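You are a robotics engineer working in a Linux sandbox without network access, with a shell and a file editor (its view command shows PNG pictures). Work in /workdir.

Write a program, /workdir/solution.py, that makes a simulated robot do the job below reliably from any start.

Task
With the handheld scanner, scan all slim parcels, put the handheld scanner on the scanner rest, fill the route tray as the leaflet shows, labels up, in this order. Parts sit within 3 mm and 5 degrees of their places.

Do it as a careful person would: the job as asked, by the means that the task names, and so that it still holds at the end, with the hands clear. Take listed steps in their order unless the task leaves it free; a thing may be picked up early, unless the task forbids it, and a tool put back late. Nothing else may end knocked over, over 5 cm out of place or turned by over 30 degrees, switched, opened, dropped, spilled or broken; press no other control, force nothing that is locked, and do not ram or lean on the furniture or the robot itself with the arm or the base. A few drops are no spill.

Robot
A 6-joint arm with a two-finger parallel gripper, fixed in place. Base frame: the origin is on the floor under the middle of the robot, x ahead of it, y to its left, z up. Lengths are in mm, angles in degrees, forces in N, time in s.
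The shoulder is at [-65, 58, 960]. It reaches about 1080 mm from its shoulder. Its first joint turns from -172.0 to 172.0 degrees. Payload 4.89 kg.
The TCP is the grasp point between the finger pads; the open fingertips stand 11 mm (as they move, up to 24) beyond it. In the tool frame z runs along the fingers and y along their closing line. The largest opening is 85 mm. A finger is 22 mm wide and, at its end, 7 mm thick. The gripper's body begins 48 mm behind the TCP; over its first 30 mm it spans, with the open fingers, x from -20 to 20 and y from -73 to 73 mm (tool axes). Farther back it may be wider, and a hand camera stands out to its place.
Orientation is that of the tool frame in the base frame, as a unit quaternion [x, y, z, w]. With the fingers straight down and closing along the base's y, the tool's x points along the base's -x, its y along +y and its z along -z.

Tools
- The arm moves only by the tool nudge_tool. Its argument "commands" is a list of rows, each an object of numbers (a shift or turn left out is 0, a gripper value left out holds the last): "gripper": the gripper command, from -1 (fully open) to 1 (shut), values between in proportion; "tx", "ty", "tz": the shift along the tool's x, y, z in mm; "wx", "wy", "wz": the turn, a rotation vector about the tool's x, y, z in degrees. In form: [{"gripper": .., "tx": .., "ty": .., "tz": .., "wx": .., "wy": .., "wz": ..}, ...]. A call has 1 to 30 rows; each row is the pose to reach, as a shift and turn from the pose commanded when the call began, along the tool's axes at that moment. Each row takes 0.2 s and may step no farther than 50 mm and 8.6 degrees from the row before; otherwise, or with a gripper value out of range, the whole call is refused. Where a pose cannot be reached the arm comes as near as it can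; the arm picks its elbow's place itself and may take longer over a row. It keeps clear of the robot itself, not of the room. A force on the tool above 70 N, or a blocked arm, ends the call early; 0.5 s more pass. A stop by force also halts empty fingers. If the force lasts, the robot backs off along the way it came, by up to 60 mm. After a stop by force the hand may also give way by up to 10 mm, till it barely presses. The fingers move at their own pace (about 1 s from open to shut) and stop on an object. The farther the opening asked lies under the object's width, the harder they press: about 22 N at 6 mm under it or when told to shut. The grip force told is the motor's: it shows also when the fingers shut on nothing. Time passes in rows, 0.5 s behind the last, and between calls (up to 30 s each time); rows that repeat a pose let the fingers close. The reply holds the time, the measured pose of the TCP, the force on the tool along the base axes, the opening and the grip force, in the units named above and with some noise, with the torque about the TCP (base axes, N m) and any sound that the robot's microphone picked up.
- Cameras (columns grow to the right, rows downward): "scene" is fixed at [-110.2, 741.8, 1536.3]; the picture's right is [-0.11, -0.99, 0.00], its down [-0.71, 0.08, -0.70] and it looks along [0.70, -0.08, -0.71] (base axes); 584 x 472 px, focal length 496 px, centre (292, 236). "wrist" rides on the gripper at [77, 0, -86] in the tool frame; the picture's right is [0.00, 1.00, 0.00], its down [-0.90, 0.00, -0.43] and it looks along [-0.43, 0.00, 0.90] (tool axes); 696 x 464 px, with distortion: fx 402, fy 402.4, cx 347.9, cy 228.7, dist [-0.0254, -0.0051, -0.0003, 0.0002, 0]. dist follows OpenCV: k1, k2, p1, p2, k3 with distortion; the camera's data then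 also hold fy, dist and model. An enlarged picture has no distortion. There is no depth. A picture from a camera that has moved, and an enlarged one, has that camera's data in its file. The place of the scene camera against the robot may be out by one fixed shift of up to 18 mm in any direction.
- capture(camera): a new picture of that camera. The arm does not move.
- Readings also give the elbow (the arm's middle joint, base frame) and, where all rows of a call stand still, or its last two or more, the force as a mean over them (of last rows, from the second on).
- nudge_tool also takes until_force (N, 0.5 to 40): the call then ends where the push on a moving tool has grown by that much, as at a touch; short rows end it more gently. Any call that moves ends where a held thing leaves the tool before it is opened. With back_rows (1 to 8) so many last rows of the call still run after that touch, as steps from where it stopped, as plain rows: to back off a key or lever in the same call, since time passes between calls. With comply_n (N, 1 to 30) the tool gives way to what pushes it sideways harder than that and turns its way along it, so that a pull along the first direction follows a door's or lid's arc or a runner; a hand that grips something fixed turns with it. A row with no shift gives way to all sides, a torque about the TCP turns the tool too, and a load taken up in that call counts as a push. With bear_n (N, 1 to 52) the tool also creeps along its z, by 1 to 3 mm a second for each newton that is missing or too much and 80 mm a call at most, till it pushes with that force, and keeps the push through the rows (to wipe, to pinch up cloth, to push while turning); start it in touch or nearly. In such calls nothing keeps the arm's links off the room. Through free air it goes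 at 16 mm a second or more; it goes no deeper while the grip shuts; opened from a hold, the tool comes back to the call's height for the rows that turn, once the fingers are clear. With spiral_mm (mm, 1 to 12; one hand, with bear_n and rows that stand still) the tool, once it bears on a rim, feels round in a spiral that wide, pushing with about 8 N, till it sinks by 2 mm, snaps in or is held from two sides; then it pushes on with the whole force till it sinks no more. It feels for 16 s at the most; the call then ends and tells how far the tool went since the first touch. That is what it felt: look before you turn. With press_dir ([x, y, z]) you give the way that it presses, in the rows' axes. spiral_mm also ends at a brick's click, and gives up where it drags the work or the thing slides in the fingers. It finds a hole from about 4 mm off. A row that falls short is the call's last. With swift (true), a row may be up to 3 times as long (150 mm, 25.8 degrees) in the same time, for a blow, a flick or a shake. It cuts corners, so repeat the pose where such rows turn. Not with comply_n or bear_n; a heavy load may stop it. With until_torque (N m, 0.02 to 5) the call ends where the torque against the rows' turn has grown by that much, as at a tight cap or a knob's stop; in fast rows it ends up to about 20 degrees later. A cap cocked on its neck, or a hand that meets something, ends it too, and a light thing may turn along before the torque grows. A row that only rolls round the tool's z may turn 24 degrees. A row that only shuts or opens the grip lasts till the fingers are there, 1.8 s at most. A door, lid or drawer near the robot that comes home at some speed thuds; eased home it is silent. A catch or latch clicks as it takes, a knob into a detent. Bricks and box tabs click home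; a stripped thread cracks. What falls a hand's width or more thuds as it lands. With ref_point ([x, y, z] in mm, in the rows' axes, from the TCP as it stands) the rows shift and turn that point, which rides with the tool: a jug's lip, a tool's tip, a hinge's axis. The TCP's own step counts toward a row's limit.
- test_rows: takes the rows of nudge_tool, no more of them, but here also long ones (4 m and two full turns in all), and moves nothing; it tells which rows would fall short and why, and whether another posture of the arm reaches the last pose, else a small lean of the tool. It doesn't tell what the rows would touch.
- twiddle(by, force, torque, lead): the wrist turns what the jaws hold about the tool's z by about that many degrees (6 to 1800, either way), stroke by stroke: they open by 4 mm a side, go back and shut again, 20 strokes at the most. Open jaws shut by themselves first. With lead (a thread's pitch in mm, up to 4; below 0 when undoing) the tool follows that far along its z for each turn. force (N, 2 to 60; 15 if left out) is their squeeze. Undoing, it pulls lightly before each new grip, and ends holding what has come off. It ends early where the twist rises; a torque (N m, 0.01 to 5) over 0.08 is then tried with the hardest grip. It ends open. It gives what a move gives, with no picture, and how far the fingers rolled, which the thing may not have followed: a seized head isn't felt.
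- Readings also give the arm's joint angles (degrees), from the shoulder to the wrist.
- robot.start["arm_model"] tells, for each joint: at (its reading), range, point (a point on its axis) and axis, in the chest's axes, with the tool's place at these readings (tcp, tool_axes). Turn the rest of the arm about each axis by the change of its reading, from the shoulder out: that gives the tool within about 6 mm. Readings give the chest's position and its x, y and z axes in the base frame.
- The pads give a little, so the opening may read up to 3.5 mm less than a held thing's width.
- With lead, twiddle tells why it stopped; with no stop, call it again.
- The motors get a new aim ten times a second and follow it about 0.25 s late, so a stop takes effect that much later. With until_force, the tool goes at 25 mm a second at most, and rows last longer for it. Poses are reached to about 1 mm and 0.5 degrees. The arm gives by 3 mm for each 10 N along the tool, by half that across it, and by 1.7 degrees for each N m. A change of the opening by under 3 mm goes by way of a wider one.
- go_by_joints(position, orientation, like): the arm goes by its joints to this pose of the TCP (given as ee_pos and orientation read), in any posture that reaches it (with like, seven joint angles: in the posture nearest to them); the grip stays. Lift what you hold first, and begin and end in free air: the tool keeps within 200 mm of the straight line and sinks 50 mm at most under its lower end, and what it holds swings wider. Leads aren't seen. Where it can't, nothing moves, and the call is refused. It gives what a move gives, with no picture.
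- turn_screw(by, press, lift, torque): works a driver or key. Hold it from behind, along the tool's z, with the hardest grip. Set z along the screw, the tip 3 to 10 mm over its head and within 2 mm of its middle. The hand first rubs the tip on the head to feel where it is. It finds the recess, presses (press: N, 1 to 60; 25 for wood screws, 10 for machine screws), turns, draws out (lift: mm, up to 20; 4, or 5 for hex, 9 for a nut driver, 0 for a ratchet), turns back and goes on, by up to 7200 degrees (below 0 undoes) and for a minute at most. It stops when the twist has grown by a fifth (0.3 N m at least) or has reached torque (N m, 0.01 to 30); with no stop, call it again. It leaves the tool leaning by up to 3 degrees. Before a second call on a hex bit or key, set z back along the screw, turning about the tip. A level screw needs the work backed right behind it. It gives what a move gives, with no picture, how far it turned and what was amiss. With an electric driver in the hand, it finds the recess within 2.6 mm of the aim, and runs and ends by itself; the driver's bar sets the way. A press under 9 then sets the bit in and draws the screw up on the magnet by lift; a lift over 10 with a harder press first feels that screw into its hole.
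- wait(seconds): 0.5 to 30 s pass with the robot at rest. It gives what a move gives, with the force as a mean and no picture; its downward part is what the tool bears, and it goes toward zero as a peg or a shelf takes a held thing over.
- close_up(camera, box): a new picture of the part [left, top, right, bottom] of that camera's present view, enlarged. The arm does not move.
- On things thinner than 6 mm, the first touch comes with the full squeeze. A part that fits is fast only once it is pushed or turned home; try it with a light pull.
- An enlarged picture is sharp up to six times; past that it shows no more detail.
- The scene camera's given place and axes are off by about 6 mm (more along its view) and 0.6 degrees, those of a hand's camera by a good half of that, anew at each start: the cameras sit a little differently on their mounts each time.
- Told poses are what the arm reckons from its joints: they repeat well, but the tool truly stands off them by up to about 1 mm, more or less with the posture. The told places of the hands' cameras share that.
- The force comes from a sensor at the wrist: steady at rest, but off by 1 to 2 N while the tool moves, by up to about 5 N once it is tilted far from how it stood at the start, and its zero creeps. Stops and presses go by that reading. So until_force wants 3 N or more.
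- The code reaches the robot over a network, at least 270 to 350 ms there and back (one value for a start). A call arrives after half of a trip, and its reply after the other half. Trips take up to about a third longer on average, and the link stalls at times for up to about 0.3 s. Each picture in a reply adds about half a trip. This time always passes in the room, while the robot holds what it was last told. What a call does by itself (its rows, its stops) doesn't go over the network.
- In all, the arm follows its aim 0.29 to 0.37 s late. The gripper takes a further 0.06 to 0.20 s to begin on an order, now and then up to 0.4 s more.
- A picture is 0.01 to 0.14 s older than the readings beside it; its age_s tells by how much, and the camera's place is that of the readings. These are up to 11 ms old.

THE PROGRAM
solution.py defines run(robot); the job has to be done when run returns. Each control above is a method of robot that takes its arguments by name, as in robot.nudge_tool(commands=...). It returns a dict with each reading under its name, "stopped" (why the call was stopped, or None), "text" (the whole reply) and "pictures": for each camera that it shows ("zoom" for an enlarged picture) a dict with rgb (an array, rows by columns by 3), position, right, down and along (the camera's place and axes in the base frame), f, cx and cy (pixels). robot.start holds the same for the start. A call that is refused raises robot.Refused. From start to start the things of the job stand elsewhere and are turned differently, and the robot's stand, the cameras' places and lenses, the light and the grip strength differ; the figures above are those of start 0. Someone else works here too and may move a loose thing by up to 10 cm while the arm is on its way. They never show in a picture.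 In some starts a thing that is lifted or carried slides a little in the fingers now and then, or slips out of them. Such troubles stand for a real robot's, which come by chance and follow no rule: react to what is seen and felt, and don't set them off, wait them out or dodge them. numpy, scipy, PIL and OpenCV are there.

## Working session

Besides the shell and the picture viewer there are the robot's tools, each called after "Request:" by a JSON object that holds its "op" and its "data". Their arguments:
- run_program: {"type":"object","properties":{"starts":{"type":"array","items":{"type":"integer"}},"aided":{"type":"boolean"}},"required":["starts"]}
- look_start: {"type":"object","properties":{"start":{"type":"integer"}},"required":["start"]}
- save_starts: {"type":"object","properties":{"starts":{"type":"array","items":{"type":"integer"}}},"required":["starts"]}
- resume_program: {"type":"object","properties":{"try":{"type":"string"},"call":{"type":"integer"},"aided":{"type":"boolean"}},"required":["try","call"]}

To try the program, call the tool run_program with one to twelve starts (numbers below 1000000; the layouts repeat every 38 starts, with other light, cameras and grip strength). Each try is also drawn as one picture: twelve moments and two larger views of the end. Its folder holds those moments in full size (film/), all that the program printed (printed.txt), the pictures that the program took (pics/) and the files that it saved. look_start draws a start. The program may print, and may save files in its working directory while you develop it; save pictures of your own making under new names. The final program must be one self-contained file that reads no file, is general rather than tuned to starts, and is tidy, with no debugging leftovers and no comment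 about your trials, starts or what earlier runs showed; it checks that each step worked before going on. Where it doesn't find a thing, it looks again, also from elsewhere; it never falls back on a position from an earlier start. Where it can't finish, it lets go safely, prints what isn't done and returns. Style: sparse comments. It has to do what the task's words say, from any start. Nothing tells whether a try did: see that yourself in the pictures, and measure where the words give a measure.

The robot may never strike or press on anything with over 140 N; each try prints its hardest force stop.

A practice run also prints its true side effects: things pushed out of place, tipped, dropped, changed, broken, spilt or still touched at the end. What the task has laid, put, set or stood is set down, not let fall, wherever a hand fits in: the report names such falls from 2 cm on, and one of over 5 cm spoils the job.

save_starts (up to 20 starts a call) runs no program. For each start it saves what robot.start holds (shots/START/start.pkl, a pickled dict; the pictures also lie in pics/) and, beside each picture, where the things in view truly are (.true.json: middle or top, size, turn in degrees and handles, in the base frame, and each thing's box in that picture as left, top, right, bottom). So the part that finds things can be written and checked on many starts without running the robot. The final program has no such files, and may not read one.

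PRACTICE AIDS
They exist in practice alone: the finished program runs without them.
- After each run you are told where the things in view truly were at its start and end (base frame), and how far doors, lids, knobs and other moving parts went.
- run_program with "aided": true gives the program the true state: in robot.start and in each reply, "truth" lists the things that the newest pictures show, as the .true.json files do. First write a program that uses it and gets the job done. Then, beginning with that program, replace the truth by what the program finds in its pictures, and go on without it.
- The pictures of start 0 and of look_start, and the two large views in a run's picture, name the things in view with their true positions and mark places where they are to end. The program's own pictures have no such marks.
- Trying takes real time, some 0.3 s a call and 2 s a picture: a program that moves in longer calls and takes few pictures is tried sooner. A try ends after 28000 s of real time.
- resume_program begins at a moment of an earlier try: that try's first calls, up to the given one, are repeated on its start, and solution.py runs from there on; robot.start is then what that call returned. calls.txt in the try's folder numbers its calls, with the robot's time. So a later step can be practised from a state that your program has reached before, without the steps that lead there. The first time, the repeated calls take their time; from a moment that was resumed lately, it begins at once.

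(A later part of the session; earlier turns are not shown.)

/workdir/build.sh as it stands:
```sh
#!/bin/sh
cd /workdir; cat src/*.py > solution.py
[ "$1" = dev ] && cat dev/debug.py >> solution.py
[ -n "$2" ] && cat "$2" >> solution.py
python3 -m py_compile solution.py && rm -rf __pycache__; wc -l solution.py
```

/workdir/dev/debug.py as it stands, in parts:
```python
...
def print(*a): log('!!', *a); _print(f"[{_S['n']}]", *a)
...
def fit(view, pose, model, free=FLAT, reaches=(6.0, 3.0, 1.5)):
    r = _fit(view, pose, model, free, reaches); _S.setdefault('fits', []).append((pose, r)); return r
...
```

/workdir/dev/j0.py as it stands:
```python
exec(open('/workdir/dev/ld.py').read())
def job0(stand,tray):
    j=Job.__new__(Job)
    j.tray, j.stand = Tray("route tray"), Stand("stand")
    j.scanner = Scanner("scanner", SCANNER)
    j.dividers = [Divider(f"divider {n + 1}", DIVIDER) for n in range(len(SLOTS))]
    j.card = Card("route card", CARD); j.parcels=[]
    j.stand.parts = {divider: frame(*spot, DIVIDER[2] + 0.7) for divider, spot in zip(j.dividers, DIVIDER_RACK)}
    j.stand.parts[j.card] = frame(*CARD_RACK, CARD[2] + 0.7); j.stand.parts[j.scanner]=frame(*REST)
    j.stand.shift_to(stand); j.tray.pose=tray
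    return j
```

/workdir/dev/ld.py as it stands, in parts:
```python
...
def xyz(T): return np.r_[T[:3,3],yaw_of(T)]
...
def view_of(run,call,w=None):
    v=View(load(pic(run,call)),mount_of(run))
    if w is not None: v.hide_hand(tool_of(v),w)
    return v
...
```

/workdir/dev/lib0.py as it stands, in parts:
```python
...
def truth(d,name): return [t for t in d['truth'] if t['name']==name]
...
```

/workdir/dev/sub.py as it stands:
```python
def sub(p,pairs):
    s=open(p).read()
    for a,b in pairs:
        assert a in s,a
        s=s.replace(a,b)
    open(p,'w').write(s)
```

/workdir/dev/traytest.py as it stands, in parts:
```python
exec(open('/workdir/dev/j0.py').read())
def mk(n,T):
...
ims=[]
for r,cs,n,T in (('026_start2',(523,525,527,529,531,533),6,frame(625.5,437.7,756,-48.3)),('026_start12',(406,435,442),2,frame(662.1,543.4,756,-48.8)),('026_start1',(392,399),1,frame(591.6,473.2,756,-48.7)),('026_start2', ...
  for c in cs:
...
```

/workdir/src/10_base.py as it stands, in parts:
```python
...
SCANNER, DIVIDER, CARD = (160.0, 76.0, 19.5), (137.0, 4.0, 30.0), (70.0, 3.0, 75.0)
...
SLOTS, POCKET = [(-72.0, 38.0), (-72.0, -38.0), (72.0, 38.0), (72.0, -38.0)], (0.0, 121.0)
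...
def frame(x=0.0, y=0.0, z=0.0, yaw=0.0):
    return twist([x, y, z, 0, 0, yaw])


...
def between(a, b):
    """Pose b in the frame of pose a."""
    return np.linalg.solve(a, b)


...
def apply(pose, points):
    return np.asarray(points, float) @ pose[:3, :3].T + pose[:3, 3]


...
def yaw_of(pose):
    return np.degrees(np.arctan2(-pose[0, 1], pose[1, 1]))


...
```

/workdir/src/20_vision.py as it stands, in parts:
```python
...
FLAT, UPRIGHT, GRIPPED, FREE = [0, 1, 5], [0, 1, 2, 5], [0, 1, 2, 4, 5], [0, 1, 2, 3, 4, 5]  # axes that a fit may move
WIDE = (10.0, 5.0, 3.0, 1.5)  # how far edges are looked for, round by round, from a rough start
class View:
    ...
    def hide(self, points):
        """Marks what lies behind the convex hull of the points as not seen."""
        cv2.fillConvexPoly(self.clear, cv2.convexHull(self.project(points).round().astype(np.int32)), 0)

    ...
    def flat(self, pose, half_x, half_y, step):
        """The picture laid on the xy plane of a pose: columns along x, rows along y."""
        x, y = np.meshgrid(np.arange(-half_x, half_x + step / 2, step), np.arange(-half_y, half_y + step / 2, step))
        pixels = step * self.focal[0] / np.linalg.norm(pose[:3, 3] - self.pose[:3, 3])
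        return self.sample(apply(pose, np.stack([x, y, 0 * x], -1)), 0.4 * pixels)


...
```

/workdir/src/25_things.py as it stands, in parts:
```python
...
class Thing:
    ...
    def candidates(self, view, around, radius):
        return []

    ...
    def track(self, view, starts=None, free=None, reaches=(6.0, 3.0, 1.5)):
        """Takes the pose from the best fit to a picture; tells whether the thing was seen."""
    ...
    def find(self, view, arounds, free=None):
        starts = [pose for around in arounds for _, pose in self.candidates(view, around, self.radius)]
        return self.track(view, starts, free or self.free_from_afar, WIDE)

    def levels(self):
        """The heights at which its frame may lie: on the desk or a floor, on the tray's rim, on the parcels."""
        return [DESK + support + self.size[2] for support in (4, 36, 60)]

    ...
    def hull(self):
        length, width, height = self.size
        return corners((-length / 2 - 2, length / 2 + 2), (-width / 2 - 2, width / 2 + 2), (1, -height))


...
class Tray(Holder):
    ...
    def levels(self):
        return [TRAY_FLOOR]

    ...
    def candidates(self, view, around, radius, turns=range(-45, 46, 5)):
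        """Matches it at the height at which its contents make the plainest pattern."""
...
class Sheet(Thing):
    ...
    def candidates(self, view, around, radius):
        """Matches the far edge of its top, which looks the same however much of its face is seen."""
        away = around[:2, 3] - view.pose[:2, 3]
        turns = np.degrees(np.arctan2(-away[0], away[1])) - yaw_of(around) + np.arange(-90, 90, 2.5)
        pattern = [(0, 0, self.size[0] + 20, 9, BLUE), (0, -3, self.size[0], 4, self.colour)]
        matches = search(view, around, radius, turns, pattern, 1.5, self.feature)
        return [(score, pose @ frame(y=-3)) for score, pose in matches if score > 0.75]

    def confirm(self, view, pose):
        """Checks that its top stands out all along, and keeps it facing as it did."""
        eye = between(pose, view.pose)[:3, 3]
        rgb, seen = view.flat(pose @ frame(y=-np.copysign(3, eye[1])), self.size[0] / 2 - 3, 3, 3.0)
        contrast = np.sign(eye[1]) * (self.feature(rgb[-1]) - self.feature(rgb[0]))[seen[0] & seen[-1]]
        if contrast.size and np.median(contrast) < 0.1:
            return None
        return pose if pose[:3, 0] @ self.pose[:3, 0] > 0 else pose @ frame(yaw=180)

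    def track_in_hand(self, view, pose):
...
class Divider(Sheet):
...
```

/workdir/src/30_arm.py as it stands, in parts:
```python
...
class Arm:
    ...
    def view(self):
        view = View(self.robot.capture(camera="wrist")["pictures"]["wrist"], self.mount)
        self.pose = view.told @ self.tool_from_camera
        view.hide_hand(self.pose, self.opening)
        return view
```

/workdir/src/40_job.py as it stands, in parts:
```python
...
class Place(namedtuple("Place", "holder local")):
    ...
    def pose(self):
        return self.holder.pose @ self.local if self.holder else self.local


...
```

```bash
cd /workdir && python3 - <<'E'
exec(open('dev/sub.py').read())
sub('src/25_things.py',[
("""        starts = [pose for around in arounds for _, pose in self.candidates(view, around, self.radius)]
        return self.track(view, starts, free or self.free_from_afar, WIDE)
""","""        starts = [pose for around in arounds for _, pose in self.candidates(view, around, self.radius)]
        return self.track(view, starts + [self.pose] * (self.pose is not None), free or self.free_from_afar, WIDE)
"""),
("""        return [(score, pose @ frame(y=-3)) for score, pose in matches if score > 0.75]

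    def confirm(self, view, pose):
        \"\"\"Checks that its top stands out all along, and keeps it facing as it did.\"\"\"
        eye = between(pose, view.pose)[:3, 3]
        rgb, seen = view.flat(pose @ frame(y=-np.copysign(3, eye[1])), self.size[0] / 2 - 3, 3, 3.0)
        contrast = np.sign(eye[1]) * (self.feature(rgb[-1]) - self.feature(rgb[0]))[seen[0] & seen[-1]]
        if contrast.size and np.median(contrast) < 0.1:
            return None
        return pose if pose[:3, 0] @ self.pose[:3, 0] > 0 else pose @ frame(yaw=180)
""","""        matches = [(score, pose @ frame(y=-3)) for score, pose in matches if score > 0.75]
        return [(score, pose) for score, pose in matches if not self.runs_on(view, pose)]

    def stands_out(self, view, pose, half_length):
        \"\"\"By how much a stretch of its top differs from what is seen behind it; nan if it is hidden.\"\"\"
        side = np.sign(between(pose, view.pose)[1, 3]) or 1
        rgb, seen = view.flat(pose @ frame(y=-3 * side), half_length, 3, 3.0)
        contrast = side * (self.feature(rgb[-1]) - self.feature(rgb[0]))[seen[0] & seen[-1]]
        return np.median(contrast) if contrast.size else np.nan

    def runs_on(self, view, pose):
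        half = self.size[0] / 2
        return any(self.stands_out(view, pose @ frame(x), 9) > self.stands_out(view, pose, half - 3) / 2
                   for x in (-half - 15, half + 15))

    def confirm(self, view, pose):
        \"\"\"Checks that its top stands out, and keeps it facing as it did.\"\"\"
        if self.stands_out(view, pose, self.size[0] / 2 - 3) < 0.1:
            return None
        return pose if pose[:3, 0] @ self.pose[:3, 0] > 0 else pose @ frame(yaw=180)
""")])
E
cat > dev/sheettest.py <<'E'
exec(open('/workdir/dev/j0.py').read())
def test(r,c,w,tray,stand,others,truth,cls=Divider,size=DIVIDER):
    v=view_of(r,c,w); d=cls('d',size); d.pose=frame(*truth[:2],872,truth[3])
    for T in others: v.hide(apply(T,Divider('d',DIVIDER).hull()))
    t0=time.time(); ar=[frame(truth[0]+30,truth[1]-20,z,yaw_of(tray)) for z in d.levels()]
    for a in ar:
        for s,p in d.candidates(v,a,125):
            f=fit(v,p,d.edges,FLAT,WIDE); print('     ',round(float(s),2),xyz(f.pose),round(f.share,2),f.count)
    ok=d.find(v,ar); print(r,c,ok,xyz(d.pose),'truth',truth,round(time.time()-t0,1))
T=frame(626,438,756,-48.8); oth=[T@frame(*s,30) for s in SLOTS[:2]]
for c,w in ((121,85),(127,15),(135,15),(143,15),(147,15)): test('025_start6',c,w,T,None,oth,(619,339,800,-48))
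test('025_start7',46,85,T,None,[],(655,223,756,-34))
S=frame(827,309.8,758,-41.8)
test('026_start0',324,15,frame(625.2,578.2,756,-48.5),None,[],(809.7,378,788,-41.7))
test('026_start12',304,85,frame(662,543,756,-48.8),None,[],(840.4,337.6,788,-45.9))
E
python3 dev/sheettest.py
```

```text
      0.86 [626.08 342.49 784.   -54.67] 0.5 47
      0.82 [608.89 342.29 816.   -54.68] 0.75 43
      0.77 [595.95 342.19 840.   -54.64] 1.0 42
025_start6 121 True [626.08 342.49 784.   -54.67] truth (619, 339, 800, -48) 4.6
      0.78 [ 725.55  228.38  784.   -144.07] 0.0 33
      0.78 [542.51 347.82 784.   -49.08] 0.5 35
      0.76 [ 650.19  457.92  784.   -138.66] 1.0 32
025_start6 127 True [542.51 347.82 784.   -49.08] truth (619, 339, 800, -48) 4.5
      0.78 [ 690.51  237.01  840.   -144.82] 0.0 35
025_start6 135 False [619. 339. 872. -48.] truth (619, 339, 800, -48) 4.3
      0.75 [627.47 343.53 784.   -56.25] 0.5 38
025_start6 143 True [627.47 343.53 784.   -56.25] truth (619, 339, 800, -48) 4.3
025_start6 147 False [619. 339. 872. -48.] truth (619, 339, 800, -48) 4.2
      0.91 [788.87 212.81 784.   -58.75] 1.0 47
      0.85 [648.96 233.69 784.   -33.89] 0.95 45
      0.9 [762.22 215.37 816.   -58.78] 0.93 44
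      0.8 [637.74 228.98 816.   -33.9 ] 0.33 40
      0.86 [751.22 202.46 840.   -58.75] 0.89 42
      0.78 [640.56 217.92 840.   -33.91] 0.0 36
025_start7 46 True [788.87 212.81 784.   -58.75] truth (655, 223, 756, -34) 4.5
      0.88 [809.08 380.96 784.   -41.28] 0.5 47
      0.84 [803.27 368.46 816.   -41.3 ] 0.5 45
      0.83 [785.61 370.76 840.   -41.26] 0.5 42
026_start0 324 True [809.08 380.96 784.   -41.28] truth (809.7, 378, 788, -41.7) 4.2
      0.9 [840.76 340.39 784.   -45.92] 0.5 47
      0.85 [834.61 327.55 816.   -45.93] 0.5 45
      0.82 [817.52 330.79 840.   -45.91] 0.67 43
026_start12 304 True [840.76 340.39 784.   -45.92] truth (840.4, 337.6, 788, -45.9) 4.1
```

```bash
cd /workdir && ./build.sh dev
```

```text
1244 solution.py
```

Request:
{"op": "run_program", "data": {"starts": [0,12,8,9,11,13], "aided": true}}

```text
start 0: the program ran to its end; ended at 897 s after 462 calls; force stops 0; side effects: none; picture: runs/027_start0/film.png
truly, at the start (base frame, mm): handheld scanner middle [883.0, 237.0, 820.0], turned -42.0 degrees; scanner rest top [883.0, 237.0, 810.0], turned -42.0 degrees; slim parcel middle [386.0, 708.0, 783.0], turned -46.0 degrees; slim parcel middle [415.0, 936.0, 780.0], turned -51.0 degrees; slim parcel middle [450.0, 765.0, 785.0], turned 129.0 degrees; slim parcel middle [285.0, 822.0, 781.0], turned -52.0 degrees; slim parcel middle [515.0, 821.0, 782.0], turned -47.0 degrees; slim parcel middle [350.0, 879.0, 784.0], turned 134.0 degrees; white divider middle [729.0, 291.0, 774.0], turned -42.0 degrees; white divider middle [756.0, 320.0, 774.0], turned -42.0 degrees; white divider middle [783.0, 350.0, 774.0], turned -42.0 degrees; white divider middle [810.0, 380.0, 774.0], turned -42.0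 degrees; orange route card middle [836.0, 410.0, 796.0], turned -42.0 degrees
truly, at the end (base frame, mm): handheld scanner middle [883.0, 238.0, 820.0], turned -42.0 degrees; scanner rest top [883.0, 237.0, 810.0], turned -42.0 degrees; slim parcel middle [635.0, 683.0, 785.0], turned -49.0 degrees; slim parcel middle [577.0, 632.0, 782.0], turned 132.0 degrees; slim parcel middle [521.0, 583.0, 787.0], turned -48.0 degrees; slim parcel middle [730.0, 576.0, 783.0], turned -48.0 degrees; slim parcel middle [674.0, 525.0, 784.0], turned -49.0 degrees; slim parcel middle [614.0, 476.0, 786.0], turned -49.0 degrees; white divider middle [607.0, 658.0, 771.0], turned -48.0 degrees; white divider middle [550.0, 608.0, 771.0], turned -48.0 degrees; white divider middle [702.0, 551.0, 771.0], turned -48.0 degrees; white divider middle [645.0, 500.0, 771.0], turned -48.0 degrees; orange route card middle [716.0, 658.0, 800.0], turned -49.0 degrees; front scan key middle [844.0, 195.0, 829.0], slid to -0.0 (shut 0.0, open 1.0); left scan key middle [864.0, 272.0, 820.0], slid to -0.0 (shut 0.0, open 1.0); wooden parts stand middle [828.0, 310.0, 780.0], turned -42.0 degrees
truly, parts that move: front scan key slides from 0 (shut) to 1 (open) mm: -0 at the start, -0 to -0 on the way, -0 at the end; left scan key slides from 0 (shut) to 1 (open) mm: -0 at the start, -0 to 1.2 on the way, -0 at the end; right scan key slides from 0 (shut) to 1 (open) mm: -0 at the start, -0 to 1.2 on the way, -0 at the end; scanner power key slides from 0 (shut) to 1 (open) mm: -0 at the start, -0 to -0 on the way, -0 at the end

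start 12: the program ran to its end; ended at 1069 s after 492 calls; force stops 0; side effects: none; picture: runs/027_start12/film.png
truly, at the start (base frame, mm): handheld scanner middle [903.0, 191.0, 820.0], turned -46.0 degrees; scanner rest top [903.0, 192.0, 810.0], turned -46.0 degrees; slim parcel middle [367.0, 624.0, 779.0], turned 132.0 degrees; slim parcel middle [450.0, 900.0, 780.0], turned -51.0 degrees; slim parcel middle [467.0, 709.0, 785.0], turned -60.0 degrees; slim parcel middle [321.0, 787.0, 781.0], turned -52.0 degrees; slim parcel middle [550.0, 786.0, 782.0], turned -47.0 degrees; slim parcel middle [385.0, 843.0, 784.0], turned 134.0 degrees; white divider middle [753.0, 255.0, 774.0], turned -46.0 degrees; white divider middle [782.0, 283.0, 774.0], turned -46.0 degrees; white divider middle [810.0, 311.0, 774.0], turned -46.0 degrees; white divider middle [839.0, 339.0, 774.0], turned -46.0 degrees; orange route card middle [868.0, 367.0, 796.0], turned -46.0 degrees; blue route tray middle [665.0, 547.0, 768.0], turned -49.0 degrees
truly, at the end (base frame, mm): handheld scanner middle [903.0, 192.0, 820.0], turned -46.0 degrees; scanner rest top [903.0, 192.0, 810.0], turned -46.0 degrees; slim parcel middle [671.0, 649.0, 785.0], turned -49.0 degrees; slim parcel middle [614.0, 597.0, 782.0], turned -49.0 degrees; slim parcel middle [556.0, 547.0, 787.0], turned -49.0 degrees; slim parcel middle [765.0, 542.0, 783.0], turned -49.0 degrees; slim parcel middle [710.0, 489.0, 784.0], turned 131.0 degrees; slim parcel middle [652.0, 440.0, 786.0], turned -49.0 degrees; white divider middle [642.0, 623.0, 771.0], turned -49.0 degrees; white divider middle [585.0, 573.0, 771.0], turned -49.0 degrees; white divider middle [737.0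, 516.0, 771.0], turned -49.0 degrees; white divider middle [680.0, 465.0, 771.0], turned -49.0 degrees; orange route card middle [751.0, 622.0, 799.0], turned -49.0 degrees; front scan key middle [861.0, 151.0, 829.0], slid to -0.0 (shut 0.0, open 1.0); left scan key middle [886.0, 227.0, 820.0], slid to -0.0 (shut 0.0, open 1.0); right scan key middle [938.0, 173.0, 820.0], slid to -0.0 (shut 0.0, open 1.0)
truly, parts that move: front scan key slides from 0 (shut) to 1 (open) mm: -0 at the start, -0 to -0 on the way, -0 at the end; right scan key slides from 0 (shut) to 1 (open) mm: -0 at the start, -0 to 1.3 on the way, -0 at the end; left scan key slides from 0 (shut) to 1 (open) mm: -0 at the start, -0 to 1.3 on the way, -0 at the end; scanner power key slides from 0 (shut) to 1 (open) mm: -0 at the start, -0 to -0 on the way, -0 at the end
[428] parcel M-41: it is not seen in its place

start 8: the program ran to its end; ended at 968 s after 473 calls; force stops 0; side effects: none; picture: runs/027_start8/film.png
truly, at the start (base frame, mm): handheld scanner middle [853.0, 126.0, 820.0], turned -54.0 degrees; scanner rest top [853.0, 127.0, 810.0], turned -54.0 degrees; slim parcel middle [350.0, 672.0, 783.0], turned -46.0 degrees; slim parcel middle [379.0, 900.0, 780.0], turned -51.0 degrees; slim parcel middle [415.0, 729.0, 785.0], turned 129.0 degrees; slim parcel middle [250.0, 787.0, 781.0], turned -52.0 degrees; slim parcel middle [480.0, 786.0, 782.0], turned -47.0 degrees; slim parcel middle [315.0, 843.0, 784.0], turned 134.0 degrees; white divider middle [713.0, 210.0, 774.0], turned -54.0 degrees; white divider middle [745.0, 234.0, 774.0], turned -54.0 degrees; white divider middle [778.0, 258.0, 774.0], turned -54.0 degrees; white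 divider middle [810.0, 281.0, 774.0], turned -54.0 degrees; orange route card middle [842.0, 305.0, 796.0], turned -54.0 degrees; front scan key middle [805.0, 91.0, 829.0], slid to -0.0 (shut 0.0, open 1.0); left scan key middle [840.0, 164.0, 820.0], slid to -0.0 (shut 0.0, open 1.0); wooden parts stand middle [813.0, 209.0, 780.0], turned -54.0 degrees
truly, at the end (base frame, mm): handheld scanner middle [852.0, 126.0, 820.0], turned -54.0 degrees; scanner rest top [852.0, 126.0, 810.0], turned -53.0 degrees; slim parcel middle [601.0, 647.0, 785.0], turned -48.0 degrees; slim parcel middle [544.0, 597.0, 782.0], turned -48.0 degrees; slim parcel middle [487.0, 546.0, 787.0], turned -48.0 degrees; slim parcel middle [696.0, 540.0, 783.0], turned -49.0 degrees; slim parcel middle [639.0, 489.0, 784.0], turned -48.0 degrees; slim parcel middle [581.0, 439.0, 786.0], turned -48.0 degrees; white divider middle [572.0, 623.0, 771.0], turned -48.0 degrees; white divider middle [515.0, 573.0, 771.0], turned -48.0 degrees; white divider middle [667.0, 515.0, 771.0], turned -49.0 degrees; white divider middle [609.0, 465.0, 771.0], turned -49.0 degrees; orange route card middle [681.0, 623.0, 799.0], turned -49.0 degrees; front scan key middle [804.0, 91.0, 829.0], slid to -0.0 (shut 0.0, open 1.0); left scan key middle [839.0, 164.0, 820.0], slid to -0.0 (shut 0.0, open 1.0); wooden parts stand middle [812.0, 209.0, 780.0], turned -53.0 degrees
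truly, parts that move: front scan key slides from 0 (shut) to 1 (open) mm: -0 at the start, -0 to -0 on the way, -0 at the end; left scan key slides from 0 (shut) to 1 (open) mm: -0 at the start, -0 to 1.3 on the way, -0 at the end; right scan key slides from 0 (shut) to 1 (open) mm: -0 at the start, -0 to 1.3 on the way, -0 at the end; scanner power key slides from 0 (shut) to 1 (open) mm: -0 at the start, -0 to -0 on the way, -0 at the end

start 9: the program ran to its end; ended at 936 s after 461 calls; force stops 0; side effects: none; picture: runs/027_start9/film.png
truly, at the start (base frame, mm): handheld scanner middle [797.0, 185.0, 820.0], turned -51.0 degrees; scanner rest top [798.0, 185.0, 810.0], turned -51.0 degrees; slim parcel middle [350.0, 673.0, 783.0], turned -46.0 degrees; slim parcel middle [379.0, 900.0, 780.0], turned -51.0 degrees; slim parcel middle [415.0, 729.0, 785.0], turned 129.0 degrees; slim parcel middle [250.0, 787.0, 781.0], turned -52.0 degrees; slim parcel middle [479.0, 786.0, 782.0], turned -47.0 degrees; slim parcel middle [314.0, 844.0, 784.0], turned 134.0 degrees; white divider middle [654.0, 262.0, 774.0], turned -51.0 degrees; white divider middle [685.0, 287.0, 774.0], turned -51.0 degrees; white divider middle [717.0, 312.0, 774.0], turned -51.0 degrees; white divider middle [748.0, 338.0, 774.0], turned -51.0 degrees; orange route card middle [779.0, 363.0, 796.0], turned -51.0 degrees; front scan key middle [752.0, 148.0, 829.0], slid to -0.0 (shut 0.0, open 1.0); left scan key middle [783.0, 221.0, 820.0], slid to -0.0 (shut 0.0, open 1.0); wooden parts stand middle [754.0, 266.0, 780.0], turned -51.0 degrees
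truly, at the end (base frame, mm): handheld scanner middle [797.0, 185.0, 820.0], turned -51.0 degrees; scanner rest top [798.0, 185.0, 810.0], turned -51.0 degrees; slim parcel middle [601.0, 648.0, 785.0], turned -49.0 degrees; slim parcel middle [543.0, 598.0, 782.0], turned -48.0 degrees; slim parcel middle [487.0, 547.0, 787.0], turned -48.0 degrees; slim parcel middle [695.0, 541.0, 783.0], turned -48.0 degrees; slim parcel middle [638.0, 490.0, 784.0], turned -49.0 degrees; slim parcel middle [580.0, 439.0, 786.0], turned -49.0 degrees; white divider middle [571.0, 624.0, 771.0], turned -49.0 degrees; white divider middle [515.0, 573.0, 771.0], turned -49.0 degrees; white divider middle [667.0, 516.0, 771.0], turned -49.0 degrees; white divider middle [609.0, 465.0, 771.0], turned -48.0 degrees; orange route card middle [680.0, 623.0, 800.0], turned -49.0 degrees; front scan key middle [751.0, 148.0, 829.0], slid to -0.0 (shut 0.0, open 1.0); left scan key middle [783.0, 222.0, 820.0], slid to -0.0 (shut 0.0, open 1.0); wooden parts stand middle [754.0, 266.0, 780.0], turned -51.0 degrees
truly, parts that move: front scan key slides from 0 (shut) to 1 (open) mm: -0 at the start, -0 to -0 on the way, -0 at the end; left scan key slides from 0 (shut) to 1 (open) mm: -0 at the start, -0 to 1.2 on the way, -0 at the end; right scan key slides from 0 (shut) to 1 (open) mm: -0 at the start, -0 to 1.2 on the way, -0 at the end; scanner power key slides from 0 (shut) to 1 (open) mm: -0 at the start, -0 to -0 on the way, -0 at the end

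start 11: the program ran to its end; ended at 1170 s after 537 calls; force stops 0; side effects: none; picture: runs/027_start11/film.png
truly, at the start (base frame, mm): handheld scanner middle [857.0, 56.0, 820.0], turned -54.0 degrees; scanner rest top [857.0, 57.0, 810.0], turned -54.0 degrees; slim parcel middle [386.0, 566.0, 783.0], turned -46.0 degrees; slim parcel middle [415.0, 794.0, 780.0], turned -51.0 degrees; slim parcel middle [450.0, 623.0, 785.0], turned 129.0 degrees; slim parcel middle [285.0, 681.0, 781.0], turned -52.0 degrees; slim parcel middle [515.0, 680.0, 782.0], turned -47.0 degrees; slim parcel middle [350.0, 737.0, 784.0], turned 134.0 degrees; white divider middle [718.0, 141.0, 774.0], turned -54.0 degrees; white divider middle [750.0, 165.0, 774.0], turned -54.0 degrees; white divider middle [782.0, 188.0, 774.0], turned -54.0 degrees; white divider middle [815.0, 212.0, 774.0], turned -54.0 degrees; orange route card middle [847.0, 235.0, 796.0], turned -54.0 degrees; front scan key middle [809.0, 22.0, 829.0], slid to -0.0 (shut 0.0, open 1.0); left scan key middle [845.0, 94.0, 820.0], slid to -0.0 (shut 0.0, open 1.0); right scan key middle [889.0, 33.0, 820.0], slid to -0.0 (shut 0.0, open 1.0)
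truly, at the end (base frame, mm): handheld scanner middle [857.0, 58.0, 820.0], turned -54.0 degrees; scanner rest top [857.0, 56.0, 810.0], turned -54.0 degrees; slim parcel middle [386.0, 566.0, 783.0], turned -46.0 degrees; slim parcel middle [415.0, 794.0, 780.0], turned -51.0 degrees; slim parcel middle [450.0, 623.0, 785.0], turned 129.0 degrees; slim parcel middle [285.0, 681.0, 781.0], turned -52.0 degrees; slim parcel middle [515.0, 680.0, 782.0], turned -47.0 degrees; slim parcel middle [350.0, 737.0, 784.0], turned 134.0 degrees; white divider middle [607.0, 517.0, 771.0], turned -49.0 degrees; white divider middle [550.0, 467.0, 771.0], turned -49.0 degrees; white divider middle [702.0, 409.0, 771.0], turned -49.0 degrees; white divider middle [644.0, 358.0, 771.0], turned -49.0 degrees; orange route card middle [659.0, 400.0, 765.0], turned 131.0 degrees; blue route tray middle [630.0, 441.0, 768.0], turned -49.0 degrees
truly, parts that move: front scan key slides from 0 (shut) to 1 (open) mm: -0 at the start, -0 to -0 on the way, -0 at the end; left scan key slides from 0 (shut) to 1 (open) mm: -0 at the start, -0 to 1.3 on the way, -0 at the end; right scan key slides from 0 (shut) to 1 (open) mm: -0 at the start, -0 to 1.3 on the way, -0 at the end; scanner power key slides from 0 (shut) to 1 (open) mm: -0 at the start, -0 to -0 on the way, -0 at the end
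[293] divider 4: the arm stopped short (stopped in row 7: the held thing left the tool; the commanded pose is now the measured one)
[334] route card: the arm stopped short (stopped in row 13: the held thing left the tool; the commanded pose is now the measured one)
[369] route card: the route card was not found
[403] route card: the route card was not found
[437] route card: the route card was not found
[461] route card: it is not where it was seen
[486] route card: it is not where it was seen
[511] route card: it is not where it was seen
[536] route card: it is not where it was seen
[536] Stopped: the route card could not be put in its place. Not done: insert the route card; put the parcels in the tray; check that the scanner is still on its rest.

start 13: the program ran to its end; ended at 1575 s after 781 calls; force stops 0; side effects: none; picture: runs/027_start13/film.png
truly, at the start (base frame, mm): handheld scanner middle [816.0, 129.0, 820.0], turned -49.0 degrees; scanner rest top [816.0, 129.0, 810.0], turned -49.0 degrees; slim parcel middle [350.0, 602.0, 783.0], turned -46.0 degrees; slim parcel middle [379.0, 830.0, 780.0], turned -51.0 degrees; slim parcel middle [415.0, 659.0, 785.0], turned 129.0 degrees; slim parcel middle [250.0, 716.0, 781.0], turned -52.0 degrees; slim parcel middle [479.0, 715.0, 782.0], turned -47.0 degrees; slim parcel middle [314.0, 773.0, 784.0], turned 134.0 degrees; white divider middle [670.0, 200.0, 774.0], turned -49.0 degrees; white divider middle [700.0, 227.0, 774.0], turned -49.0 degrees; white divider middle [730.0, 253.0, 774.0], turned -49.0 degrees; white divider middle [760.0, 280.0, 774.0], turned -49.0 degrees; orange route card middle [790.0, 306.0, 796.0], turned -49.0 degrees; front scan key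 middle [772.0, 90.0, 829.0], slid to -0.0 (shut 0.0, open 1.0)
truly, at the end (base frame, mm): handheld scanner middle [817.0, 130.0, 820.0], turned -48.0 degrees; scanner rest top [817.0, 129.0, 810.0], turned -48.0 degrees; slim parcel middle [602.0, 575.0, 799.0], turned -51.0 degrees; slim parcel middle [542.0, 528.0, 782.0], turned -48.0 degrees; slim parcel middle [489.0, 472.0, 801.0], turned -48.0 degrees; slim parcel middle [250.0, 716.0, 781.0], turned -52.0 degrees; slim parcel middle [479.0, 715.0, 782.0], turned -47.0 degrees; slim parcel middle [314.0, 773.0, 784.0], turned 134.0 degrees; white divider middle [571.0, 552.0, 771.0], turned -49.0 degrees; white divider middle [515.0, 502.0, 771.0], turned -49.0 degrees; white divider middle [666.0, 444.0, 771.0], turned -49.0 degrees; white divider middle [609.0, 394.0, 771.0], turned -49.0 degrees; orange route card middle [681.0, 553.0, 799.0], turned -48.0 degrees; blue route tray middle [594.0, 477.0, 768.0], turned -49.0 degrees; route leaflet middle [655.0, 813.0, 883.0], turned -48.0 degrees; grey inbound tray middle [365.0, 716.0, 756.0], turned -49.0 degrees
truly, parts that move: front scan key slides from 0 (shut) to 1 (open) mm: -0 at the start, -0 to -0 on the way, -0 at the end; left scan key slides from 0 (shut) to 1 (open) mm: -0 at the start, -0 to 1.3 on the way, -0 at the end; right scan key slides from 0 (shut) to 1 (open) mm: -0 at the start, -0 to 1.3 on the way, -0 at the end; scanner power key slides from 0 (shut) to 1 (open) mm: -0 at the start, -0 to -0 on the way, -0 at the end
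[376] parcel K-37: the fingers did not get round it
[396] parcel K-37: it has slipped
[426] parcel K-37: it has slipped
[461] parcel K-37: it is not seen in its place
[564] parcel K-14: it is not seen in its place
[580] parcel K-14: the fingers did not get round it
[630] parcel K-14: it is not where it was seen
[652] parcel K-14: the fingers did not get round it
[698] parcel K-14: it is not seen in its place
  c /= stddev[:, None]
  c /= stddev[None, :]
[780] Stopped: the parcel K-14 could not be put in its place. Not done: put the parcels in the tray; check that the scanner is still on its rest.
```

```bash
cd /workdir; ./lg 027_start11 322 345; echo ======; ./lg 027_start13 366 480 | grep -v "track parcel \(K-22\|K-14\|M-\)" | cut -c1-160
```

```text
 [323] track route tray ok d=[-0.61 0.54 0. 0. -0. 0.01] share=0.93 n=642 at [624.91 439.26 756. -48.68]
 [323] track divider 1 ok d=[ 0.14 0.48 0. 0. -0. -0.01] share=1.00 n=47 at [606.6 518.54 785.36 -48.66]
 [323 t=624] sits: divider 1 True [ 0.37 0.6 -0.64 0. -0. 0.02]
 [323] track divider 2 ok d=[ 0.29 0.28 0. 0. -0. -0.06] share=1.00 n=47 at [549.46 468.01 785.46 -48.62]
 [323 t=624] sits: divider 2 True [ 0.59 0.32 -0.54 0. -0. 0.06]
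 [323] track divider 3 ok d=[ 0.04 0.28 0. 0. -0. -0.09] share=1.00 n=50 at [701.37 410.33 785.5 -48.72]
 [323 t=624] sits: divider 3 True [ 0.21 0.32 -0.5 0. -0. -0.04]
 [323] track divider 4 ok d=[ 0.24 0.12 0. 0. -0. -0.12] share=1.00 n=50 at [644.24 359.76 785.56 -48.84]
 [323 t=624] sits: divider 4 True [ 0.47 0.02 -0.44 0. -0. -0.16]
 [323 t=624] choose: route card grip [8.35 0. 4.7 ] z [-0.34 0. -0.94] x -0.9 place [ 0. 121. 80. 0. 0. 0.]
 [326] track stand ok d=[ 0.03 -0.19 0. 0. -0. 0.18] share=0.79 n=183 at [816.95 139.86 758. -53.65]
 [326] track route card ok d=[ 0.33 -0.61 -0.83 0. -0. -0.26] share=0.98 n=47 at [845.52 234.97 832.87 -53.91]
 [329] feel step 5.0 left [-0.14 -0.02 0.43] F=[ 0. -0.4 0.5] w=14.0
 [330] track route card ok d=[ 0.1 -0.11 0. 0. -0. 0.13] share=1.00 n=27 at [845.49 234.82 832.87 -53.78]
 [331] shut w=2.5 f=28.4
 [333] track route card ok d=[-0. -0.41 0. 0. 0. -0. ] share=1.00 n=15 at [844.33 234.57 877.56 -53.53]
 [334 t=645] STOP row 13: the held thing left the tool; the F=[-1.7 0.7 1.9] at [672.2 385.1 922.5] w=0.0
!! route card: the arm stopped short (row 13: the held thing left the tool; the commanded pose is now the measured one)
 [335] shut w=0.0 f=26.8
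 [338] track route card FAIL d=[-3.4 -5.1 -0. 0. -0. 0.9] share=0.50 n=17 at [662.18 388.27 916.46 -49.01]
 [340] track route card FAIL d=[-4.83 8. -0. 0. -0. 0.76] share=0.62 n=16 at [671.27 397.8 916.4 -49.15]
!! route card: the route card was not found
======
 [367] track parcel K-37 ok d=[-2.33 -5.77 15.35 0. 0. -2.14] share=0.43 n=101 at [483.33 479.09 831.35 -42.9 ]
 [367 t=715] choose: parcel K-37 grip [-0. 0. -3.45] z [ 0. 0. -1.] x -1.0 place [-72. -76. 62. 0. 0. 0.]
 [370] track route tray ok d=[ 0.69 0.31 0. 0. -0. 0.04] share=0.74 n=408 at [589.82 473.63 756. -48.73]
 [370] track parcel K-37 ok d=[-2.78 -0.03 1.92 0. 0. -4.61] share=0.41 n=67 at [481.96 480.58 833.28 -47.48]
 [370 t=724] sits: parcel K-37 False [-4.38 -0.48 15.28 0. -0. 1.25]
 [374] feel step 5.0 left [ 0.74 -0.38 -0.53] F=[0.7 0. 0.8] w=67.1
 [375] track parcel K-37 FAIL d=[-2.34 -0.3 0. 0. -0. 0.03] share=0.39 n=38 at [480.16 482.11 833.28 -47.45]
!! parcel K-37: the fingers did not get round it
 [378] track route tray ok d=[-0.57 -0.4 0. 0. -0. -0.04] share=0.83 n=661 at [589.15 473.79 756. -48.76]
 [380] track parcel K-37 ok d=[-1.23 -7.05 13.55 0. 0. -1.98] share=0.43 n=101 at [484.01 479.72 829.55 -42.74]
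 [380 t=743] choose: parcel K-37 grip [-0. 0. -3.45] z [ 0. 0. -1.] x -1.0 place [-72. -76. 62. 0. 0. 0.]
 [383] track route tray ok d=[ 0.47 0.19 0. 0. -0. 0.01] share=0.71 n=390 at [589.6 473.57 756. -48.75]
 [383] track parcel K-37 ok d=[-2.06 -0.88 1.89 0. 0. -4.75] share=0.50 n=70 at [482.35 480.23 831.44 -47.48]
 [383 t=751] sits: parcel K-37 False [-3.72 -0.24 13.44 0. -0. 1.27]
 [387] feel step 5.0 left [ 0.55 -0.43 0.51] F=[ 0.5 -0.5 0.8] w=67.1
 [388] track parcel K-37 ok d=[-1.69 0.09 0. 0. -0. 0.52] share=0.49 n=41 at [481.28 481.54 831.44 -46.95]
 [389] shut w=53.6 f=39.3
 [391] track parcel K-37 ok d=[ 5.91 1.03 -18.64 -0.01 6.18 -0.23] share=0.43 n=59 at [486.34 476.85 884.15 -47.61]
 [393] track parcel K-37 ok d=[-1. -0.48 -6.96 -0.08 12.72 -0.75] share=0.41 n=64 at [484.47 477.98 883.44 -49.52]
 [393] track route tray ok d=[-0.02 -0.1 0. 0. -0. -0.04] share=0.79 n=223 at [589.51 473.51 756. -48.79]
 [395] feel step 5.0 left [-0.24 0.25 -0.55] F=[ 0.6 0.3 -0.7] w=53.6
 [396] track parcel K-37 FAIL d=[ 1.7 -0.37 -7.53 -0.06 9.67 -0.59] share=0.36 n=66 at [485.71 475.9 882.35 -49.62]
!! parcel K-37: it has slipped
 [397] shut w=53.6 f=39.4
 [398] track parcel K-37 FAIL d=[ 1.63 -0.39 -7.47 -0.06 9.68 -0.61] share=0.38 n=69 at [485.65 475.94 882.41 -49.64]
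 [401] feel step 2.0 left [0.36 0.48 0. ] F=[ 0.7 0.3 -0.6] w=53.3
 [405] track route tray ok d=[-0.59 -0.08 0. 0. -0. 0.06] share=0.78 n=633 at [589.06 473.91 756. -48.73]
 [407] track parcel K-37 ok d=[-3.3 -6.16 14.59 0. 0. 1.23] share=0.45 n=103 at [486.57 478.86 830.59 -39.5 ]
 [407 t=799] choose: parcel K-37 grip [-0. 0. -3.45] z [ 0. 0. -1.] x -1.0 place [-72. -76. 62. 0. 0. 0.]
 [410] track route tray ok d=[ 0.62 0.42 0. 0. -0. 0. ] share=0.74 n=406 at [589.78 473.72 756. -48.73]
 [410] track parcel K-37 ok d=[-2.51 -0.2 1.1 0. 0. -4.76] share=0.50 n=69 at [485.23 480.12 831.69 -44.26]
 [410 t=807] sits: parcel K-37 False [-1.77 1.64 13.69 0. -0. 4.47]
 [414] feel step 5.0 left [ 0.07 0.28 -0.34] F=[ 0.7 -0.7 0.7] w=67.7
 [415] track parcel K-37 ok d=[-2.09 -0.24 0. 0. 0. 0.39] share=0.51 n=42 at [483.57 481.4 831.69 -43.87]
 [416] shut w=53.6 f=39.7
 [418] track parcel K-37 ok d=[ 5.12 -0.24 -14.3 0. 1.93 -1.65] share=0.48 n=58 at [488.65 475.48 889.47 -45.72]
 [420] track parcel K-37 ok d=[ 1.28 0.72 -9.52 0.05 11.01 0.6 ] share=0.41 n=74 at [487.1 476.98 880.3 -47.88]
 [420] track route tray ok d=[ 1.05 -0.25 0. 0. -0. -0.02] share=0.56 n=168 at [590.29 472.76 756. -48.75]
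 [422] feel step 5.0 left [ 0.21 0.1 -0.51] F=[ 0.7 -0.2 -1. ] w=53.6
 [423] track parcel K-37 ok d=[-0.49 -0.27 -7.1 -0.07 12.01 -0.59] share=0.44 n=70 at [485.39 477.03 882.69 -49.37]
 [423] track route tray ok d=[-1.08 0.11 0. 0. -0. -0.07] share=0.61 n=176 at [589.67 473.65 756. -48.82]
 [425] feel step 5.0 left [0.45 0.26 0.12] F=[ 0.9 0.2 -0.6] w=53.6
 [426] track parcel K-37 FAIL d=[ 1.03 -0.1 -0.55 0. -0.34 0.11] share=0.39 n=66 at [485.89 476.8 890.02 -48.9 ]
!! parcel K-37: it has slipped
 [427] shut w=53.6 f=40.0
 [428] track parcel K-37 FAIL d=[ 0.1 0. -0.03 0. -0.05 0.04] share=0.39 n=68 at [485.36 477.57 890.45 -48.97]
 [434] feel step 2.0 left [ 0.01 -0.42 -0.27] F=[ 1.6 0. -0.7] w=53.6
 [438] track route tray ok d=[-0.58 -0.3 0. 0. -0. 0.06] share=0.83 n=671 at [589.06 473.89 756. -48.76]
 [440] track parcel K-37 ok d=[-0.92 -4.75 14.46 0. 0. 2.17] share=0.48 n=98 at [486.35 477.77 830.46 -38.59]
 [440 t=865] choose: parcel K-37 grip [-0. 0. -3.45] z [ 0. 0. -1.] x -1.0 place [-72. -76. 62. 0. 0. 0.]
 [443] track route tray ok d=[ 0.44 0.17 0. 0. -0. 0.03] share=0.72 n=392 at [589.48 473.67 756. -48.74]
 [443] track parcel K-37 ok d=[-2.47 -0.46 1. 0. 0. -4.63] share=0.52 n=70 at [484.55 478.68 831.47 -43.2 ]
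 [443 t=873] sits: parcel K-37 False [-0.97 0.43 13.47 0. -0. 5.54]
 [447] feel step 5.0 left [-0.05 0.12 -0.32] F=[ 0.6 -0.2 0.5] w=67.7
 [448] track parcel K-37 ok d=[-1.99 -0.23 0. 0. 0. 0.31] share=0.49 n=41 at [482.94 479.88 831.47 -42.89]
 [449] shut w=53.6 f=39.9
 [451] track parcel K-37 ok d=[ 5.85 1.12 -19.1 -0.02 7.77 -0.29] share=0.52 n=68 at [489.32 474.98 884.66 -43.42]
 [453] track parcel K-37 ok d=[ 0.89 -0.57 -4.27 -0.03 5.07 -0.56] share=0.42 n=68 at [485.45 476.5 885.96 -49.12]
 [453] track route tray ok d=[ 0.18 0.16 0. 0. -0. -0.02] share=0.93 n=226 at [589.72 473.65 756. -48.76]
 [455] track parcel K-37 ok d=[-0.26 -0.07 -1.29 -0. 2.67 -0.28] share=0.42 n=67 at [484.84 477.28 889.55 -49.41]
 [455] track route tray ok d=[ 0.18 -0.02 0. 0. -0. -0.06] share=0.93 n=193 at [589.82 473.5 756. -48.81]
 [457] feel step 5.0 left [ 0.28 0.08 -0.43] F=[ 0.9 -0.4 -0.5] w=53.6
 [458 t=900] STOP row 6: touch F=[ 1.2 -0.3 -0.9] at [477.3 485.4 836.3] w=53.6
 [458] feel step 2.0 left [-0.12 -0.12 5.57] F=[ 1.2 -0.3 -0.9] w=53.6
 [461] track route tray ok d=[-0.25 0.14 0. 0. -0. 0.06] share=0.50 n=408 at [589.76 473.78 756. -48.75]
 [461] track parcel K-37 FAIL d=[ 3.3 1.28 0.82 0. -0. 3.8 ] share=0.36 n=60 at [488.29 476.18 818.82 -44.95]
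!! parcel K-37: it is not seen in its place
 [463] track route tray ok d=[-0.86 -0.57 0. 0. -0. -0.02] share=0.81 n=678 at [588.77 474.05 756. -48.78]
 [465] track parcel K-37 ok d=[-2.83 -7.82 14.71 0. 0. 0.37] share=0.41 n=99 at [485.16 477.5 830.71 -40.41]
 [465 t=913] choose: parcel K-37 grip [-0. 0. -3.45] z [ 0. 0. -1.] x -1.0 place [-72. -76. 62. 0. 0. 0.]
 [468] track route tray ok d=[ 0.74 0.11 0. 0. -0. 0.04] share=0.75 n=410 at [589.34 473.57 756. -48.73]
 [468] track parcel K-37 ok d=[-3.09 -0.93 2.79 0. 0. -4.88] share=0.48 n=68 at [482.78 478.23 833.5 -45.25]
 [468 t=921] sits: parcel K-37 False [-1.79 -1.03 15.5 0. -0. 3.48]
 [472] feel step 5.0 left [ 0.02 -0.13 -0.35] F=[ 0.7 -0.3 0.6] w=67.7
 [473] track parcel K-37 ok d=[-2.34 0.09 0. 0. -0. 0.7 ] share=0.48 n=37 at [481.19 479.96 833.5 -44.55]
 [474] shut w=53.6 f=39.9
 [476] track parcel K-37 ok d=[ 6.55 1.1 -20.71 -0.05 5.97 -0.53] share=0.44 n=61 at [487.97 474.46 885.16 -45.91]
 [478] track parcel K-37 ok d=[-0.08 0.1 -1.27 0.01 2.3 0.14] share=0.49 n=67 at [484.76 477.87 888.66 -48.96]
 [478] track route tray ok d=[-0. 0.1 0. 0. -0. -0.04] share=0.73 n=204 at [589.42 473.64 756. -48.77]
```

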